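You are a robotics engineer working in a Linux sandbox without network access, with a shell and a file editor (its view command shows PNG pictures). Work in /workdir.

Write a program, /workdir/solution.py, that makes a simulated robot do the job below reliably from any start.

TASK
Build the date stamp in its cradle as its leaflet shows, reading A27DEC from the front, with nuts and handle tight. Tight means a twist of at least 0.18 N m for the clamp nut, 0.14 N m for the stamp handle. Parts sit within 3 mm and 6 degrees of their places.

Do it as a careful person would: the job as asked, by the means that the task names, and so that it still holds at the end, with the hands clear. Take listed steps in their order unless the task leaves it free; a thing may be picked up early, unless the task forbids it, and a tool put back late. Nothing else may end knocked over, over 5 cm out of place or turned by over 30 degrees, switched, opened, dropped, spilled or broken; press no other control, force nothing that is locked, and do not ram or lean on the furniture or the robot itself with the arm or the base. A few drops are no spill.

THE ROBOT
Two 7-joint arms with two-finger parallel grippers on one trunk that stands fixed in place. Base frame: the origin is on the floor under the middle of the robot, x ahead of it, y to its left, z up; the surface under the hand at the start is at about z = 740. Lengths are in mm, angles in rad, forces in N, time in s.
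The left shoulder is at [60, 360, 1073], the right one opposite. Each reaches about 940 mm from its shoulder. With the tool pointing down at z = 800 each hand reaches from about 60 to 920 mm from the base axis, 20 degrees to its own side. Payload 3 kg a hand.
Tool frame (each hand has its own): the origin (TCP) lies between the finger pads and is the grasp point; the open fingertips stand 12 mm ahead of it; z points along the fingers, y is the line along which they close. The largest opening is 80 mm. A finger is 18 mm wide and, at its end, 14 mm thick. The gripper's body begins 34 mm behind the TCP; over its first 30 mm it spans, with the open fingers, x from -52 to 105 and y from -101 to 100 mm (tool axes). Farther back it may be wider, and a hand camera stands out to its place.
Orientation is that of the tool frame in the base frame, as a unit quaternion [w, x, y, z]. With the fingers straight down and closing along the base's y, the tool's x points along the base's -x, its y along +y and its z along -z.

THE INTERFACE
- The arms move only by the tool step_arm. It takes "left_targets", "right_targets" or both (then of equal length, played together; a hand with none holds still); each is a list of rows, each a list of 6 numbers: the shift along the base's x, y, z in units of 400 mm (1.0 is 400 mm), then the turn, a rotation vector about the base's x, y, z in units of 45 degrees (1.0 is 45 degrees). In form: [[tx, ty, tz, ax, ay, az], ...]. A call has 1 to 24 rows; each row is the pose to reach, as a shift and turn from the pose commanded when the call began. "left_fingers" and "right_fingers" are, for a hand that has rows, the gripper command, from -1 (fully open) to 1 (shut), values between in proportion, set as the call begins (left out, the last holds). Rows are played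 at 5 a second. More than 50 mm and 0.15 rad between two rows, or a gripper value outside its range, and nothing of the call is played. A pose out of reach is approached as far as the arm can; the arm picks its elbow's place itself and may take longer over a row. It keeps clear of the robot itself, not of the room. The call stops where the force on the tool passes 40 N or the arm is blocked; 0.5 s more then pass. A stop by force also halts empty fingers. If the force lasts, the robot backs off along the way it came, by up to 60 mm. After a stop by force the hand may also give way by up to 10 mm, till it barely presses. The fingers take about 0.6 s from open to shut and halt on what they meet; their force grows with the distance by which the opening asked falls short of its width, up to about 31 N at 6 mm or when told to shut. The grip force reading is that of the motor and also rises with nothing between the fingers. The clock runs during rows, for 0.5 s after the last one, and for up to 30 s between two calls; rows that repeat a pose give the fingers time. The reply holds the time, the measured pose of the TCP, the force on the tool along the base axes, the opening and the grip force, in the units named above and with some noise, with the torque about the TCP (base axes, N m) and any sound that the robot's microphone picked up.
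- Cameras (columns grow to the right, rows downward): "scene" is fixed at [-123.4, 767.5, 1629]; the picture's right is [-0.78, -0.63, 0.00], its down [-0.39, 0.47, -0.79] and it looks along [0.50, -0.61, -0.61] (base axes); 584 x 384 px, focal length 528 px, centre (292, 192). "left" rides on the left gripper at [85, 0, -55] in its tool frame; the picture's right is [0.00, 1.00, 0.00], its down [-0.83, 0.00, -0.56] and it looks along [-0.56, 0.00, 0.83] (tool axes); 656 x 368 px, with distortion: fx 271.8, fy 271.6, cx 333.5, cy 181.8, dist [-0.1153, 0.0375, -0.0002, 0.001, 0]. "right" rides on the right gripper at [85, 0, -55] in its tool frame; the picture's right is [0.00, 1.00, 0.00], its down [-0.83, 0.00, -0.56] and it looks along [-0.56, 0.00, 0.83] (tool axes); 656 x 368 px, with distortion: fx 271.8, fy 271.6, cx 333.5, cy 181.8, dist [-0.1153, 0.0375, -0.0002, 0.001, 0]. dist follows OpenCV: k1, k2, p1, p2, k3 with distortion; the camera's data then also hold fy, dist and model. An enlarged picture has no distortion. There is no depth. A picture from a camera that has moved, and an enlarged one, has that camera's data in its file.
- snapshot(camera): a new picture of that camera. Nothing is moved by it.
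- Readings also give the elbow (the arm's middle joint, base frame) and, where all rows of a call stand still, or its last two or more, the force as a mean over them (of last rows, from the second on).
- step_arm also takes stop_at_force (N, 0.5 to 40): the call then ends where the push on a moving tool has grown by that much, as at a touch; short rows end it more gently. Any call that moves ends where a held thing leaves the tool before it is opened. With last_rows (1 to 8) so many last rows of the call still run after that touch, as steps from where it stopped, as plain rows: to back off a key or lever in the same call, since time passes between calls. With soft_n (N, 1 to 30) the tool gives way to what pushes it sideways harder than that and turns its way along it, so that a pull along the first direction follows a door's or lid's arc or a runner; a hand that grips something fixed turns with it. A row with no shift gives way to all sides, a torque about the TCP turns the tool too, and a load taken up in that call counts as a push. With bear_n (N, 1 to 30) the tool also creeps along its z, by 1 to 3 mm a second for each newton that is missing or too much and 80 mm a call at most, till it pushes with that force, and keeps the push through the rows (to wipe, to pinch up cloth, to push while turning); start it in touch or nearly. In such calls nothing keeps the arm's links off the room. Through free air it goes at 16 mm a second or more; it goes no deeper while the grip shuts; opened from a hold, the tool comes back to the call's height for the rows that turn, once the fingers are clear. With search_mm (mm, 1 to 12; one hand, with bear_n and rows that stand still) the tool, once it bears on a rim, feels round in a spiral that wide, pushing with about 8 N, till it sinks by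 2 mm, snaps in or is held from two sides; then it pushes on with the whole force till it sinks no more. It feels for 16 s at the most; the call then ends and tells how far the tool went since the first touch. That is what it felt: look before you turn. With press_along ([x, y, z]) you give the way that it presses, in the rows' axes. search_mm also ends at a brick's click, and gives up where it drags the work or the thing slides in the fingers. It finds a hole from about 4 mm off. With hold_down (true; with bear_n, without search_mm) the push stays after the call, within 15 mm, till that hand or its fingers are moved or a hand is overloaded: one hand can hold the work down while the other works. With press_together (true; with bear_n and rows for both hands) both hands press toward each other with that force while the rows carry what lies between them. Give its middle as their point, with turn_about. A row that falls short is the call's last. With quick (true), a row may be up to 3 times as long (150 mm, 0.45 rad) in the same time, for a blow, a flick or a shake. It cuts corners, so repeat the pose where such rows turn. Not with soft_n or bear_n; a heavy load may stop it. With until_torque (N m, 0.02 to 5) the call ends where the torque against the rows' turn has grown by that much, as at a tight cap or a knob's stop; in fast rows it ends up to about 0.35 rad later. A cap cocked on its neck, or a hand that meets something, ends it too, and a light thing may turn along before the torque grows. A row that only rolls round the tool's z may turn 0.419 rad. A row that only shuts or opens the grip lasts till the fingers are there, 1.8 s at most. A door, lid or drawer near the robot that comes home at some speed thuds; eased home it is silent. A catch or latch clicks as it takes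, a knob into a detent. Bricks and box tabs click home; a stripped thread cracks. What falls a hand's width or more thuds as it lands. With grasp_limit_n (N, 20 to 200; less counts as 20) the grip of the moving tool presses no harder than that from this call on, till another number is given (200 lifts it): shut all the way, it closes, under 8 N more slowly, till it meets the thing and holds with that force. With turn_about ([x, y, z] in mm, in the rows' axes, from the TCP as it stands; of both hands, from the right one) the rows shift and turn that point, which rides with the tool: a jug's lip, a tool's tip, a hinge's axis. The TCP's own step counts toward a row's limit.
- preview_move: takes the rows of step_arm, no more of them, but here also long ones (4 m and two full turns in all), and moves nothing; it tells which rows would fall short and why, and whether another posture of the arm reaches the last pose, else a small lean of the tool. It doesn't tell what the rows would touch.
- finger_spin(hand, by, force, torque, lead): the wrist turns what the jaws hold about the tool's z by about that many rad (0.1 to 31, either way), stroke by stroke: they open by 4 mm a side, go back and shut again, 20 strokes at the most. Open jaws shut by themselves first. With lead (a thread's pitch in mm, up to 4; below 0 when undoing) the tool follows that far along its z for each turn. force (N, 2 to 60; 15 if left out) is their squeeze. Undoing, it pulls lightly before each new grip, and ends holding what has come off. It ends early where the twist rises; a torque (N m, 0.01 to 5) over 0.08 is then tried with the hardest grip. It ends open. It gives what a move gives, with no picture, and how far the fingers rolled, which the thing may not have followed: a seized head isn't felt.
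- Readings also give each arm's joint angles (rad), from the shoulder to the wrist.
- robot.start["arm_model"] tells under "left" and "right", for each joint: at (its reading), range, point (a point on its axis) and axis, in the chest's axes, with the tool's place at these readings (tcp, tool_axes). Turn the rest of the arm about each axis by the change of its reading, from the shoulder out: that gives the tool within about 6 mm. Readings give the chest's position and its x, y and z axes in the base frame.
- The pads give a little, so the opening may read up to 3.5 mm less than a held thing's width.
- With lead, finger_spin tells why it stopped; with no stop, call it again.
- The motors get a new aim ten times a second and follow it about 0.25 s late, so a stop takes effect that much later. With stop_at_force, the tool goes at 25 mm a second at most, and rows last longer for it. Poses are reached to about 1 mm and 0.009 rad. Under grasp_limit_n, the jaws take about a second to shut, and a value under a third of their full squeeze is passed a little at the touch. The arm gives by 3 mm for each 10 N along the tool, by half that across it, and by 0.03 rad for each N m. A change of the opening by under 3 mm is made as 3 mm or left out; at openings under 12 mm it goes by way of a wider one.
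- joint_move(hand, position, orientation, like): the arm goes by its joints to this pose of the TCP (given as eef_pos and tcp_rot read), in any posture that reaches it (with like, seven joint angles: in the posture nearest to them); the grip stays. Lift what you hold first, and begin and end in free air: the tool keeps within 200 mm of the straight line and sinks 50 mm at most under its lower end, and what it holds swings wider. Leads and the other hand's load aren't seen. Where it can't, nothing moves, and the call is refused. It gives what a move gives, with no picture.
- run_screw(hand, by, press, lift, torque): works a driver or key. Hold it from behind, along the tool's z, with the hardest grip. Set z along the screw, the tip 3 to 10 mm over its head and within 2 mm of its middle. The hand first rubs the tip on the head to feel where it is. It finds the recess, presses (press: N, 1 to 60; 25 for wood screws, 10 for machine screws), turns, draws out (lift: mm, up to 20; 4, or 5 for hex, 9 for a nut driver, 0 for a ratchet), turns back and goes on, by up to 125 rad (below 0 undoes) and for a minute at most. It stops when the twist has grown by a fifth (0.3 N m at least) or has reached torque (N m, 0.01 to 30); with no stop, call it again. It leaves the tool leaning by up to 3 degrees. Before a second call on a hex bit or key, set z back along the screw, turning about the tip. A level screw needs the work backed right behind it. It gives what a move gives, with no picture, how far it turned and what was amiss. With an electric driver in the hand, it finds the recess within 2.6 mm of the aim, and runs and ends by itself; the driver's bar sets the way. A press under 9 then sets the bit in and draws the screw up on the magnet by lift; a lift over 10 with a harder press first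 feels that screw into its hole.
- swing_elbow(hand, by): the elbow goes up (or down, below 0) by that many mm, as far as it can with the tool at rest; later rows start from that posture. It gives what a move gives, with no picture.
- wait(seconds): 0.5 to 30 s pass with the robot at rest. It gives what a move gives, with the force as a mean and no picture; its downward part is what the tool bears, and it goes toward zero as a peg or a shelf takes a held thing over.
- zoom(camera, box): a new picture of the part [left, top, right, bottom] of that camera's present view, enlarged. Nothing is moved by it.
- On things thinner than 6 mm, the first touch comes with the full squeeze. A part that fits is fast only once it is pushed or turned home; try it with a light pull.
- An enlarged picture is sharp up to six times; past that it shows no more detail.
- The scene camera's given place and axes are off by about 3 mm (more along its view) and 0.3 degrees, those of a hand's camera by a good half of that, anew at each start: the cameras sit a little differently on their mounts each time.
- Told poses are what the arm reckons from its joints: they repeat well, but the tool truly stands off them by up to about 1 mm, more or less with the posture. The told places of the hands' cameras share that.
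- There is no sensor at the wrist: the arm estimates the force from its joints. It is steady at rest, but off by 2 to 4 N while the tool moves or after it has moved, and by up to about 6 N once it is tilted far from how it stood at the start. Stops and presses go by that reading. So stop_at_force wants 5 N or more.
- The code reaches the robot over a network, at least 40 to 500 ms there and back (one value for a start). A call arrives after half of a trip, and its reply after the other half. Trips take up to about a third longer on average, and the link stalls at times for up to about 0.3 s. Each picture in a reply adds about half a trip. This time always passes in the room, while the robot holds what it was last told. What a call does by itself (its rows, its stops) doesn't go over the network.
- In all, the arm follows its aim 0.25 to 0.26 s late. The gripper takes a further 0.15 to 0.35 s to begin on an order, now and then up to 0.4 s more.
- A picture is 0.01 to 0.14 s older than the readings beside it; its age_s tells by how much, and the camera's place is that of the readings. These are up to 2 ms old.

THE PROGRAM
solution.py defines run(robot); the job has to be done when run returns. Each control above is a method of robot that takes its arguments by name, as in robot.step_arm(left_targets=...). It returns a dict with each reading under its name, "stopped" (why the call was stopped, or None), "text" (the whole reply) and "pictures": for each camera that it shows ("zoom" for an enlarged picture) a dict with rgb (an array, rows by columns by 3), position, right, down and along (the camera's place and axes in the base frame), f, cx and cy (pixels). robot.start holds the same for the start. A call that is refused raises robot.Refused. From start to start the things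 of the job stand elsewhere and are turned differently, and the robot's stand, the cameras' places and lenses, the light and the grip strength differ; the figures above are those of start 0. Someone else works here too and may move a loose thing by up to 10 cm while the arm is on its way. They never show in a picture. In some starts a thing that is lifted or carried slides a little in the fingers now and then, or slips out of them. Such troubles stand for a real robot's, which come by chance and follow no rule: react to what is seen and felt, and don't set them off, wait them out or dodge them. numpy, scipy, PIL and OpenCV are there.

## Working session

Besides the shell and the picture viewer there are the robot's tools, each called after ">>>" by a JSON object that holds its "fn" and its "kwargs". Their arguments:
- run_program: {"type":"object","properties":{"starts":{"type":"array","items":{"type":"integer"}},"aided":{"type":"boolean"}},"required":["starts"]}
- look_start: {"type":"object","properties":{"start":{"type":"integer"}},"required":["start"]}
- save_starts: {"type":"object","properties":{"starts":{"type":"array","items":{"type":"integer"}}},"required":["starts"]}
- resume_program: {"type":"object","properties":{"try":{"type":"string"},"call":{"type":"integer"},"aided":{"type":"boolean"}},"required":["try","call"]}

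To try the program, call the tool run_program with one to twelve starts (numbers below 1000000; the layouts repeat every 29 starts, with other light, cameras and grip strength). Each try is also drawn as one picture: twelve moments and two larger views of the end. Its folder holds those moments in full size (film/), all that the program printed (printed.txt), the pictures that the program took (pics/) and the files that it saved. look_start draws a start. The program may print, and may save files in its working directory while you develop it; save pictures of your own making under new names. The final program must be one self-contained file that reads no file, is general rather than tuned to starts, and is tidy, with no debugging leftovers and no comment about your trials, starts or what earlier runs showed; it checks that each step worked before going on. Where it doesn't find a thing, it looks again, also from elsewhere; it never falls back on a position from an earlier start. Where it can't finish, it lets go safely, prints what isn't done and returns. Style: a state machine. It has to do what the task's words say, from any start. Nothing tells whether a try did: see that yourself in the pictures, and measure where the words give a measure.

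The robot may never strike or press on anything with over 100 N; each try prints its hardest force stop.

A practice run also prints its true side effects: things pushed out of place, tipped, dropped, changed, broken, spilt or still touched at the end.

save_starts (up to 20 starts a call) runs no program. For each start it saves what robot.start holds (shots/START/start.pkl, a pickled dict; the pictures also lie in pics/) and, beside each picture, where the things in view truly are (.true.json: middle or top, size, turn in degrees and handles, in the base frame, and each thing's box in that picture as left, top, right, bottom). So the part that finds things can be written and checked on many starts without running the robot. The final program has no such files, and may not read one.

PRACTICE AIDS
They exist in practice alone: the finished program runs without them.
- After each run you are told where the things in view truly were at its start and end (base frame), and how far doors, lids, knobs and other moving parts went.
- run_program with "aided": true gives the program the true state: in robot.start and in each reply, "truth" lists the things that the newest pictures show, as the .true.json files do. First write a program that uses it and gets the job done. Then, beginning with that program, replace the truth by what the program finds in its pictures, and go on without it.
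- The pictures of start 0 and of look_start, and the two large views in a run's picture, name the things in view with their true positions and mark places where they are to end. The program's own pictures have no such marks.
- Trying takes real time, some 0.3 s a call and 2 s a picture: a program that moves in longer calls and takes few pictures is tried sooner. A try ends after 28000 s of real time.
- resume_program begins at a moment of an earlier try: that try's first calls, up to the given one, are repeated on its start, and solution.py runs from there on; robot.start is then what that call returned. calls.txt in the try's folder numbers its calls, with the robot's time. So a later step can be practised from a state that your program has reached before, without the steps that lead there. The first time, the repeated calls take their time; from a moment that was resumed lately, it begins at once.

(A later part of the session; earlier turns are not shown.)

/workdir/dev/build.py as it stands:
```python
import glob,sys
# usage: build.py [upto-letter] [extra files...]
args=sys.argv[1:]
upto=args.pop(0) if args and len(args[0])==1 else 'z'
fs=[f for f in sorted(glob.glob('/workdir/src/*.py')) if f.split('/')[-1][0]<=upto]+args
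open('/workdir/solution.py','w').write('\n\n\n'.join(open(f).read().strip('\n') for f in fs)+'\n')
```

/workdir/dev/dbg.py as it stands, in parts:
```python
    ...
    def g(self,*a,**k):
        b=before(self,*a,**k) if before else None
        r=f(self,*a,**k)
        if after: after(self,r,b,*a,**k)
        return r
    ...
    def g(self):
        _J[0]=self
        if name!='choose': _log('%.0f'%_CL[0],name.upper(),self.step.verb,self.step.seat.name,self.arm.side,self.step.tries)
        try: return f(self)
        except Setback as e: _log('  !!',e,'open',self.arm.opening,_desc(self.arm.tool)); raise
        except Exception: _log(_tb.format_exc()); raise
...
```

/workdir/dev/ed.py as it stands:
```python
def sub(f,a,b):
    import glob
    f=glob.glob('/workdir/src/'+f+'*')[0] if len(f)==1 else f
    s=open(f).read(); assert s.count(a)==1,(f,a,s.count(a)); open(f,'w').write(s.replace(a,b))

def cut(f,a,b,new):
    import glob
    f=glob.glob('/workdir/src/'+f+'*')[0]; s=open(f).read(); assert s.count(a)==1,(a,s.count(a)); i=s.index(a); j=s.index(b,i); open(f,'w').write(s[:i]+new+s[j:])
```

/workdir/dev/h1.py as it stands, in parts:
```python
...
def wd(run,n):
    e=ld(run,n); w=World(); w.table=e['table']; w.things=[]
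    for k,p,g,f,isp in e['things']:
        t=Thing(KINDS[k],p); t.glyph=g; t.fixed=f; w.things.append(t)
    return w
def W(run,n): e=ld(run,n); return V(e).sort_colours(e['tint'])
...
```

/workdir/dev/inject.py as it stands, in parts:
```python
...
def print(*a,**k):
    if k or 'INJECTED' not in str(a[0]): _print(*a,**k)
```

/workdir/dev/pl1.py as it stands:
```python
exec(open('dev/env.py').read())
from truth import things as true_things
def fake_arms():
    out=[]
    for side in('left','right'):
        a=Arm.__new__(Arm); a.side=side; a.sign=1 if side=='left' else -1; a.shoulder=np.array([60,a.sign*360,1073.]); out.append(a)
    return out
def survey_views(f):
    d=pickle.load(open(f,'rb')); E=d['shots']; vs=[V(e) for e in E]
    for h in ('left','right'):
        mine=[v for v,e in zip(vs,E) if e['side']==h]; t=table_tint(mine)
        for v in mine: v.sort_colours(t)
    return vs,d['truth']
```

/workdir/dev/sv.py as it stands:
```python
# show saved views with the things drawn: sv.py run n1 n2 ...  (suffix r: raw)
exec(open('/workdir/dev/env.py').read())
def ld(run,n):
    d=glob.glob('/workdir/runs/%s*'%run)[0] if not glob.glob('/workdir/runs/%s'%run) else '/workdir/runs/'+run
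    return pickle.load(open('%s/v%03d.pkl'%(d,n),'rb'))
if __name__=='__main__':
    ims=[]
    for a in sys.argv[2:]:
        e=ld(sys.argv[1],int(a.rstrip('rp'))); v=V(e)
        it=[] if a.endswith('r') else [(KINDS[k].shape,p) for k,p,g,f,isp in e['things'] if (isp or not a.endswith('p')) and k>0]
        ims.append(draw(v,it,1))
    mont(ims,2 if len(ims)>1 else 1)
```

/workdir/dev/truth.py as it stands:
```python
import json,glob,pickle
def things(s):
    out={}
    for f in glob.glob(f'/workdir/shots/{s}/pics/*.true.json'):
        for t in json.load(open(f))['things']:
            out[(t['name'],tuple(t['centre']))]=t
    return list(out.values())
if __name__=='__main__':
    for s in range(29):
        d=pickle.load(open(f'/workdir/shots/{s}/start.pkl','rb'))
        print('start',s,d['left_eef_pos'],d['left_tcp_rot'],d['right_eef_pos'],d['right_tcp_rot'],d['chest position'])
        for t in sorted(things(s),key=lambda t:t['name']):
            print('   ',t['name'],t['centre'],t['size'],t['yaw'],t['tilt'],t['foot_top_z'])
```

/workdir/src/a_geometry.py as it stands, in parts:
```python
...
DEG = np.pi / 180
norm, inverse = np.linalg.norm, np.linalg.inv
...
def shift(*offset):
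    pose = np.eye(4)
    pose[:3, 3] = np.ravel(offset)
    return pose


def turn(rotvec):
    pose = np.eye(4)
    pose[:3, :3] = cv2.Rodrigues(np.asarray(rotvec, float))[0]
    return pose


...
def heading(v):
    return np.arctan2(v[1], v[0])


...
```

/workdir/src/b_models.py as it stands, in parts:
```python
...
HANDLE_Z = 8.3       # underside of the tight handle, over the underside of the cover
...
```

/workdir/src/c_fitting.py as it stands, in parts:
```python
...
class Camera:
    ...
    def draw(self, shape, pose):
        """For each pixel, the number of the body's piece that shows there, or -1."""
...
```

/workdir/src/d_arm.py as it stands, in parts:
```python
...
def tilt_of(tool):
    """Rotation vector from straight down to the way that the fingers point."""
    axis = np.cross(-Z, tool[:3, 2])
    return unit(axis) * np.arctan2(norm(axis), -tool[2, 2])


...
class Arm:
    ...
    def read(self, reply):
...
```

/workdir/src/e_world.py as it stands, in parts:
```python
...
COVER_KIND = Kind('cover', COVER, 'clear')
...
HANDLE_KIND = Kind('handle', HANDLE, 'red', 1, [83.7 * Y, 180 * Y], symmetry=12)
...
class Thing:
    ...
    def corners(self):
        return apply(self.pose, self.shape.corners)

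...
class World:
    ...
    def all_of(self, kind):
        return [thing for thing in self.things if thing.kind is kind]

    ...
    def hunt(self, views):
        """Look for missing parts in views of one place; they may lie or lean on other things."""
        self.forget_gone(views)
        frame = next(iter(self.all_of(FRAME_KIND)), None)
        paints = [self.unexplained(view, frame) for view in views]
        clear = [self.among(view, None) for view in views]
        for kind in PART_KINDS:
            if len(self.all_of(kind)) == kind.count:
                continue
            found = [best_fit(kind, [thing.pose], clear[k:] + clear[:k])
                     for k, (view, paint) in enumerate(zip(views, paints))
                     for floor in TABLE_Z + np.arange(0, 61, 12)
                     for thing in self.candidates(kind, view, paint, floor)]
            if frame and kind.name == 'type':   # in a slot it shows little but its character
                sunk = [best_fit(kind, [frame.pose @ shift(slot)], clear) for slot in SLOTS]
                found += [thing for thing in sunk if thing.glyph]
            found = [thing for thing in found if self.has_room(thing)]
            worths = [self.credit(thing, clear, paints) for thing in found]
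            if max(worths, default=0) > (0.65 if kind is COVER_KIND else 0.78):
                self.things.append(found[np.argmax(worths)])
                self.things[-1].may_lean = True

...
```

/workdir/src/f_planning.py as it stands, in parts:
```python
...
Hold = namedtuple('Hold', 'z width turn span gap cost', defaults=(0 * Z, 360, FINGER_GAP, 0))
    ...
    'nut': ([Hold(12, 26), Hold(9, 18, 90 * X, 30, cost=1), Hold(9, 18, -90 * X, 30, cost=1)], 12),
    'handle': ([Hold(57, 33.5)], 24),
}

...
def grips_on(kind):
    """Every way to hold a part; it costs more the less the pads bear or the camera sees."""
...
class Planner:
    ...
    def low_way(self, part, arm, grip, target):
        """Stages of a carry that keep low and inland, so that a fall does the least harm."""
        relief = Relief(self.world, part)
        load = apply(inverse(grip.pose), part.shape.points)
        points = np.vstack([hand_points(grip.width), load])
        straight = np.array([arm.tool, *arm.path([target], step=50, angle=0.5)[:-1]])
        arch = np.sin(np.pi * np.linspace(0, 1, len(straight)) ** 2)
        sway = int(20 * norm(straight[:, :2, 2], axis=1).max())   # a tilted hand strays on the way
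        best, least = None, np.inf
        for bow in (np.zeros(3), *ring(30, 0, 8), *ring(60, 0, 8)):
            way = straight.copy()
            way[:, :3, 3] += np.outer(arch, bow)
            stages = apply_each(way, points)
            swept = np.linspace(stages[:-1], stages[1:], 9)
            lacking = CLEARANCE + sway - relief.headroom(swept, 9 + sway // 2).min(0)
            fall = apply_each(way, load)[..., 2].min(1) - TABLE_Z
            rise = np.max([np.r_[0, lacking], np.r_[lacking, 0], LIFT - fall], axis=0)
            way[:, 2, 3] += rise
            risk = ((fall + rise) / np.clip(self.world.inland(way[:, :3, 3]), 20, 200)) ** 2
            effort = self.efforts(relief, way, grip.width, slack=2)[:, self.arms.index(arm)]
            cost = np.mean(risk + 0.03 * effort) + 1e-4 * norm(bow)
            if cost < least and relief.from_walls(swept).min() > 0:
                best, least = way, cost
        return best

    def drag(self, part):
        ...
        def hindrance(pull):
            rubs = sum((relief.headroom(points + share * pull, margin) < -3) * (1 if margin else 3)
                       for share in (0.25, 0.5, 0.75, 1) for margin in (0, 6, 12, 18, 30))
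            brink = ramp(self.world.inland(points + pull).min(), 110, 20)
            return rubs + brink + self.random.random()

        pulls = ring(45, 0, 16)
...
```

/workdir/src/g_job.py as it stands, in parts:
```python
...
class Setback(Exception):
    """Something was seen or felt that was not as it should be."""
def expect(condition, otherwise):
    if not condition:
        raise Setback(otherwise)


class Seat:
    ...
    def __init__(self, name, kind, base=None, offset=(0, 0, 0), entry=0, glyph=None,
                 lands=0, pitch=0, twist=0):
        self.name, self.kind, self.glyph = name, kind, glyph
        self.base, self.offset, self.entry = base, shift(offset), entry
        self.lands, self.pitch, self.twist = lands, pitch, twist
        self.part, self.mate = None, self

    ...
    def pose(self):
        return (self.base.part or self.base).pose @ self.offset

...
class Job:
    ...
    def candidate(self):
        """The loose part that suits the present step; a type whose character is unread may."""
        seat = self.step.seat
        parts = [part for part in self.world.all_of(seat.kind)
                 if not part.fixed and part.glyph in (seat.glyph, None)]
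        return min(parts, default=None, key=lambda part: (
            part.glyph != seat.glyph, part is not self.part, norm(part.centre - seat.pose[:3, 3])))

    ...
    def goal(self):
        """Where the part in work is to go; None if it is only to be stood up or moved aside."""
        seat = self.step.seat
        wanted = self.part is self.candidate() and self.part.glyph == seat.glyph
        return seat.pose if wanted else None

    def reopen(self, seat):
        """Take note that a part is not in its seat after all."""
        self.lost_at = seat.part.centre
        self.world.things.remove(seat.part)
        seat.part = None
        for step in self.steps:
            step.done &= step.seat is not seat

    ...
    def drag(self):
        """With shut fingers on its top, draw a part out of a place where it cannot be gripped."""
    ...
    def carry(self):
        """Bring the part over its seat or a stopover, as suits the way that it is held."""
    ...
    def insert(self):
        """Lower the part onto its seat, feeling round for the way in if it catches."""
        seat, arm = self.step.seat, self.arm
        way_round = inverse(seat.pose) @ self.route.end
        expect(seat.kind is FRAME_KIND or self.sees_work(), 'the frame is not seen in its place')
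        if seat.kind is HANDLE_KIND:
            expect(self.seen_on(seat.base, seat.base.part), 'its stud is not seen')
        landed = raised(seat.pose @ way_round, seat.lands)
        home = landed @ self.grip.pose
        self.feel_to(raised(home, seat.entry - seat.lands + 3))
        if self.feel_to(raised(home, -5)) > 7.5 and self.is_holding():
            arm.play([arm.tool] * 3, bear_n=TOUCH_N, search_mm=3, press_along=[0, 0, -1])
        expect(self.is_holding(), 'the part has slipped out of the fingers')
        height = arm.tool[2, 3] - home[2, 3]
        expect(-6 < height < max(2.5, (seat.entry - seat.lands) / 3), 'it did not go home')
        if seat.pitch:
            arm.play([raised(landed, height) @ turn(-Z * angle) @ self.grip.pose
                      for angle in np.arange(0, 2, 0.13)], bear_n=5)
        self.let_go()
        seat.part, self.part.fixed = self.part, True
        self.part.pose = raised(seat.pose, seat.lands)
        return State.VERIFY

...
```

View /workdir/dev/m.png

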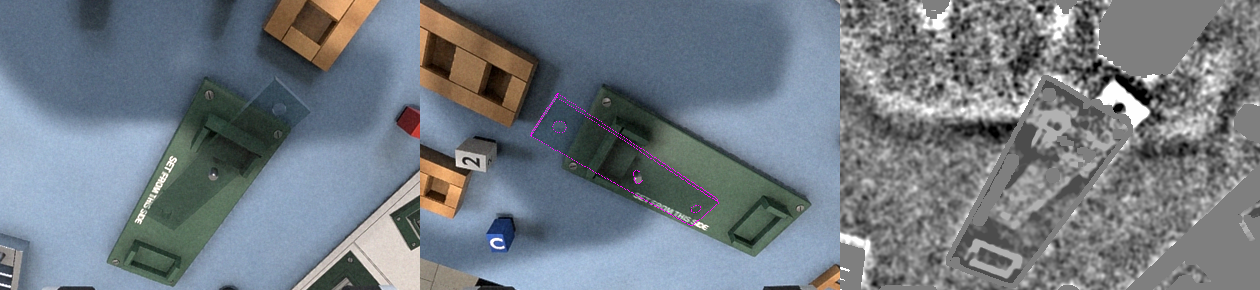

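```bash
cd /workdir && cat > /tmp/e3.py <<'EOF'
exec(open('/workdir/dev/ed.py').read())
sub('e', '(0.65 if kind is COVER_KIND else 0.78)', '(0.55 if kind is COVER_KIND else 0.78)')
sub('f', 'cost = np.mean(risk + 0.03 * effort)', 'cost = np.mean(risk + 0.03 * np.minimum(effort, 30))')
sub('g', '''        wanted = self.part is self.candidate() and self.part.glyph == seat.glyph
        return seat.pose if wanted else None
''', '''        wanted = self.part is self.candidate() and self.part.glyph == seat.glyph
        return seat.pose if wanted and self.lost_at is None else None
''')
sub('g', '''        expect(-6 < height < max(2.5, (seat.entry - seat.lands) / 3), 'it did not go home')
''', '''        if not -6 < height < max(2.5, (seat.entry - seat.lands) / 3):
            self.note_jam(seat)
            raise Setback('it did not go home')
''')
sub('g', '''    def reopen(self, seat):
''', '''    def note_jam(self, seat):
        """After repeated jams the part is put aside, and the seat is searched for a stray one."""
        seat.jams += 1
        if seat.jams % 3 == 0:
            self.lost_at = seat.pose[:3, 3]
            self.world.things = [thing for thing in self.world.things
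                                 if thing.fixed or thing is self.part or thing.score > 0.45]

    def reopen(self, seat):
''')
sub('g', 'self.part, self.mate = None, self', 'self.part, self.mate, self.jams = None, self, 0')
EOF
python3 /tmp/e3.py; awk 'length>100{print FILENAME":"FNR": "$0}' src/*.py; python3 dev/build.py dev/dbg.py; awk '$2>150 && $2<162' runs/039_start97/calls.txt | tr '\n' ';'; grep -B7 -A3 'did not close' runs/039_start109/trace.txt | sed -E 's/ +/ /g' | cut -c1-130
```

```text
82 150.1 s joint_move;83 151.2 s joint_move;84 153.2 s step_arm;85 155.3 s step_arm;86 157.3 s step_arm;87 159.0 s step_arm;88 161.1 s joint_move; v177 locate True nut None [ 622.1 -207.6 740.3 16.3 0. ] 0.79
 plan ('right', 26, 'lean', np.float64(0.0), '[ 0. 0. 16.]', 'tilts', [0, 0], '[585.6 -98.4 796.7 90.1 0. ]', True) 0s
1364 PICK fit right clamp nut right 0.5
 v178 nut [-0.28 0.22 0.14 0. 0. 0.24] 0.82
 feel [ 0.23 0.4 -0.15 -0.2 0.17 -0.04]
 feel [-0.07 0.3 0.75 -0.2 0.17 -0.04]
 shut 0.0 19.0
 !! the fingers did not close on the part as they should open 0.0 [ 621.8 -207.1 757.2 -133.5 179.7]
1377 RECOVER fit right clamp nut right 1.5
1380 SEARCH fit right clamp nut right 2.0
 v181 new nut None [ 672. -278. 741.1 15.8 0.7] 0.64
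```

>>> {"fn": "resume_program", "kwargs": {"try": "039_start97", "call": 87}}

```text
start 97: the program ran to its end; ended at 2112 s after 1024 calls; force stops 1, the hardest at 40 N; side effects: none; picture: runs/040_start97/film.png
truly, at the start (base frame, mm): type frame middle [500.0, -299.0, 762.0], turned 96.0 degrees; letter a type middle [761.0, 97.0, 756.0], turned 102.0 degrees; figure two type middle [576.0, 106.0, 756.0], turned 16.0 degrees; figure seven type middle [765.0, 185.0, 756.0], turned -42.0 degrees; letter d type middle [511.0, 326.0, 756.0], turned 43.0 degrees; letter e type middle [428.0, -236.0, 756.0], turned 113.0 degrees; letter c type middle [497.0, 63.0, 756.0], turned -61.0 degrees; clear cover middle [600.0, -102.0, 760.0], turned -122.0 degrees; clamp nut middle [745.0, -176.0, 749.0], turned -94.0 degrees; clamp nut middle [690.0, -316.0, 749.0], turned -78.0 degrees; stamp handle middle [739.0, -507.0, 755.0], turned -38.0 degrees; figure four type middle [520.0, 170.0, 762.0], turned -90.0 degrees; cover rest middle [600.0, -345.0, 746.0], turned -90.0 degrees; figure three type middle [520.0, 210.0, 762.0], turned -90.0 degrees; figure holder middle [520.0, 190.0, 749.0], turned -90.0 degrees; letter b type middle [640.0, 230.0, 762.0], turned -90.0 degrees
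truly, at the end (base frame, mm): type frame middle [635.0, -75.0, 782.0], turned 90.0 degrees; letter a type middle [635.0, -26.0, 772.0], turned -91.0 degrees; figure two type middle [635.0, -45.0, 772.0], turned -90.0 degrees; figure seven type middle [635.0, -65.0, 772.0], turned -90.0 degrees; letter d type middle [635.0, -84.0, 772.0], turned -90.0 degrees; letter e type middle [635.0, -104.0, 772.0], turned -90.0 degrees; letter c type middle [635.0, -124.0, 772.0], turned -90.0 degrees; clear cover middle [635.0, -75.0, 796.0], turned 89.0 degrees; clamp nut middle [635.0, -148.0, 805.0], turned -115.0 degrees; clamp nut middle [635.0, -2.0, 805.0], turned 62.0 degrees; stamp handle middle [738.0, -608.0, 755.0], turned 97.0 degrees; figure three type middle [520.0, 210.0, 762.0], turned -90.0 degrees; figure four type middle [520.0, 170.0, 762.0], turned -90.0 degrees; cover rest middle [600.0, -345.0, 746.0], turned -90.0 degrees; figure holder middle [520.0, 190.0, 749.0], turned -90.0 degrees; letter b type middle [640.0, 230.0, 762.0], turned -90.0 degrees
fit the type frame: the fingers met something
fit the stamp handle: stopped in row 5 (right hand): the held thing left the tool; the commanded pose is now the measured one
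fit the stamp handle: the handle cannot be taken as it lies
fit the stamp handle: the handle cannot be taken as it lies
fit the stamp handle: the handle cannot be taken as it lies
fit the stamp handle: the handle cannot be taken as it lies
fit the stamp handle: the handle cannot be taken as it lies
fit the stamp handle: the handle cannot be taken as it lies
fit the stamp handle: the handle cannot be taken as it lies
fit the stamp handle: the handle cannot be taken as it lies
Not done: fit the stamp handle, run down the stamp handle, tighten the stamp handle.
```

```bash
cd /workdir; n=$(grep -n 'fit stamp handle' runs/040_start97/trace.txt | head -1 | cut -d: -f1); tail -n +$n runs/040_start97/trace.txt | grep -E 'locate|plan \(|!! st| new |way|DRAG|feel| R ' | sed -E 's/ +/ /g' | cut -c1-150 | head -24; grep -n -B5 -E '40 N|force' runs/040_start97/trace.txt | sed -E 's/ +/ /g' | cut -c1-170 | head -8
```

```text
 v142 locate True handle None [ 768.7 -529.3 750.7 142.8 83.7] 0.66
 plan ('right', 33.5, 'lean', np.float64(50.0), '[-7.66 0. 63.43]', 'tilts', [36, 50], '[ 696. -264. 740. 105. 0.]', False) 3s
 feel [-0.14 -0.7 -0. 0.08 0.11 0.11]
 feel [-0.65 0.54 -0.04 -0.27 -0.15 0.2 ]
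 R stopped in row 5 (right hand): the held thing left the tool; the commanded pose is now the measured one open 0.0
 !! stopped in row 5 (right hand): the held thing left the tool; the commanded pose is now the measured one open 0.0 [ 718.9 -489.4 804.8 -26.2 143.4]
 v146 new handle None [ 733.3 -595.9 751.3 168.9 83.4] 0.68
 v150 locate True handle None [ 732.9 -595.5 752. 178.1 83.2] 0.64
 v154 locate True handle None [ 733. -595.4 751.3 164.6 83.8] 0.66
1527 DRAG fit stamp handle right 4.0
 feel [ 0.38 0.1 17.52 -0.24 0.06 0.05]
 v155 new handle None [ 734.3 -583.7 751.5 175.1 83.7] 0.67
 v160 locate True handle None [ 734.6 -583.6 749.8 176. 83.7] 0.62
 v164 locate True handle None [ 734.3 -583.2 750.8 176.2 82.5] 0.66
1600 DRAG fit stamp handle right 6.5
 feel [ 0.02 0.11 15.11 0.26 -0.1 -0.06]
 v165 new handle None [ 741.7 -593.6 751.5 -175. 83.7] 0.71
 v170 locate True handle None [ 742.3 -595.1 749.8 -176.6 83.7] 0.68
 v174 locate True handle None [ 742. -594.8 750.7 -167.8 82.7] 0.7
1683 DRAG fit stamp handle right 9.0
 feel [ 0.48 0.36 15.86 0.03 0.06 0.11]
 v175 new handle None [ 751.1 -596.6 751.5 -173.7 83.7] 0.72
 v180 locate True handle None [ 752.4 -597.6 750.1 -174.1 83.7] 0.64
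 v184 locate True handle None [ 751.1 -597.2 750.2 -167.4 82.7] 0.73
480- v184 locate True handle None [ 751.1 -597.2 750.2 -167.4 82.7] 0.73
481- plan None 3s
482- plan None 5s
483-1768 DRAG fit stamp handle right 11.5
484- feel [ 0.98 0.6 15.64 0.03 0.06 0.11]
485: R stopped in row 8 (right hand): the force on the tool passed its limit at 40 N (the readings are from after the stop); the commanded pose is now the measured one op
```

```bash
cd /workdir && cat > dev/t97.py <<'EOF'
import sys; sys.argv=sys.argv[:1]
exec(open('dev/h1.py').read()); exec(open('dev/pl1.py').read())
run='040_start97'; ims=[]
for n in (152,162,172):
    w=wd(run,n); P=Planner(w,fake_arms()); p=w.all_of(HANDLE_KIND)[0]; d=P.drag(p)
    print(p.centre,p.pose[:3,2],w.table.ravel(),d and (d[0].side,d[1][:3,3],d[1][:3,2],d[1][:3,1],d[2]))
    ims.append(cv2.resize(draw(W(run,n-1),[],1),(420,236)))
cv2.imwrite('dev/m.png',np.hstack(ims))
EOF
python3 dev/t97.py
```

```text
[ 697.78 -588.86  756.28] [-0.98  0.18  0.12] [ 396 -636 1048  492] ('right', array([ 697.78, -581.86,  781.33]), array([ 0.  , -0.5 , -0.87]), array([ 0.87,  0.43, -0.25]), array([17.22, 41.57,  0.  ]))
[ 698.92 -581.05  753.73] [-0.99  0.07  0.11] [ 396 -636 1048  492] ('right', array([ 698.92, -574.05,  778.62]), array([-0.  , -0.5 , -0.87]), array([-1.,  0.,  0.]), array([17.22, 41.57,  0.  ]))
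[ 706.54 -597.26  753.78] [-0.99 -0.06  0.11] [ 396 -636 1048  492] ('right', array([ 706.54, -590.26,  778.35]), array([ 0.  , -0.5 , -0.87]), array([ 0.87,  0.43, -0.25]), array([17.22, 41.57,  0.  ]))
```

View /workdir/dev/m.png

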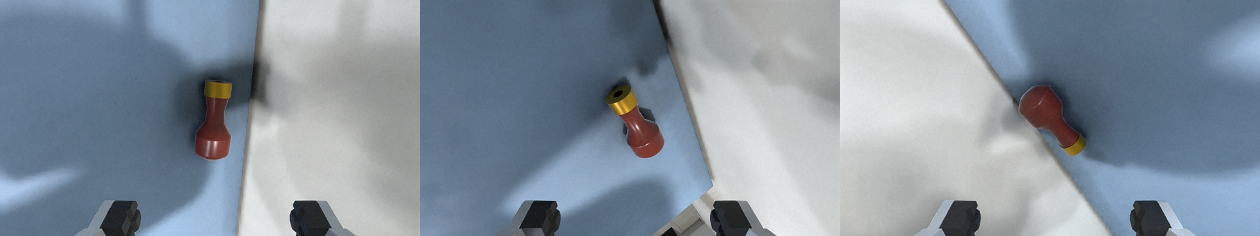

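```bash
cd /workdir && cat > /tmp/e4.py <<'EOF'
exec(open('/workdir/dev/ed.py').read())
sub('f', "    'handle': ([Hold(57, 33.5)], 24),\n", "    'handle': ([Hold(57, 33.5), Hold(36, 72, 90 * X, 10, gap=4, cost=1.5),\n                Hold(36, 72, -90 * X, 10, gap=4, cost=1.5)], 24),\n")
sub('f', '''            return rubs + brink + self.random.random()
''', '''            rolls = (part.kind.symmetry > 2) * norm(np.cross(pull, part.pose[:3, 2]))
            return rubs + brink + 0.5 * rolls + self.random.random()
''')
EOF
python3 /tmp/e4.py; cat > dev/t97.py <<'EOF'
import sys; sys.argv=sys.argv[:1]
exec(open('dev/h1.py').read()); exec(open('dev/pl1.py').read())
print(len(grips_on(HANDLE_KIND)),[(g.pose[:3,3].round(),round(g.cost,1)) for g in grips_on(HANDLE_KIND) if g.width==72][:3])
w=wd('040_start97',152); P=Planner(w,fake_arms()); p=w.all_of(HANDLE_KIND)[0]; goal=w.all_of(COVER_KIND)[0].pose@shift(0,0,HANDLE_Z)
for y in (-610,-588,-565):
    out=[]
    for yaw in range(0,360,30):
        p.pose=shift(700,y,740)@turn(Z*yaw*DEG)@HANDLE_KIND.rests[1]
        if p.corners[:,1].min()<-641: continue
        c=P.carry(p,goal); d=None if c else P.drag(p)
        out.append('%d:'%yaw+('%d/%d'%(c.grip.width,norm(tilt_of(c.start@c.grip.pose))/DEG) if c else 'drag%d'%(heading(d[2])/DEG) if d else 'NONE'))
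    print(y,*out,flush=True)
EOF
timeout 570 python3 dev/t97.py
```

```text
200 [(array([ 0.,  0., 36.]), np.float64(1.7)), (array([ 0., -2., 36.]), np.float64(1.7)), (array([ 0., -4., 36.]), np.float64(1.7))]
-610 0:72/45 30:NONE 150:NONE 180:72/45 210:NONE 330:NONE
-588 0:72/45 30:72/30 60:33/43 90:33/43 120:33/36 150:drag157 180:72/45 210:72/30 240:33/48 270:33/46 300:33/48 330:72/45
-565 0:72/30 30:33/36 60:33/43 90:33/43 120:33/36 150:33/27 180:72/45 210:72/16 240:33/39 270:33/46 300:33/22 330:72/45
```

```bash
cd /workdir && awk 'length>100' src/*.py | head; python3 dev/build.py && python3 -m py_compile solution.py && rm -rf __pycache__; wc solution.py src/*.py; grep -n "DEBUG\|debug\|truth\|open(" solution.py | head -20
```

```text
  2098  12123 100997 solution.py
   186    860   6809 src/a_geometry.py
   153    919   6924 src/b_models.py
   257   1510  12488 src/c_fitting.py
   191   1168   9593 src/d_arm.py
   354   2162  18233 src/e_world.py
   322   2404  18362 src/f_planning.py
   631   3100  28584 src/g_job.py
  4192  24246 201990 total
1749:    def reopen(self, seat):
1786:        self.reopen(seat)
```

```bash
cd /workdir && cp solution.py dev/final_v2.py && md5sum solution.py
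```

```text
0bd7fb35bcb86233c68330151e650e89  solution.py
```

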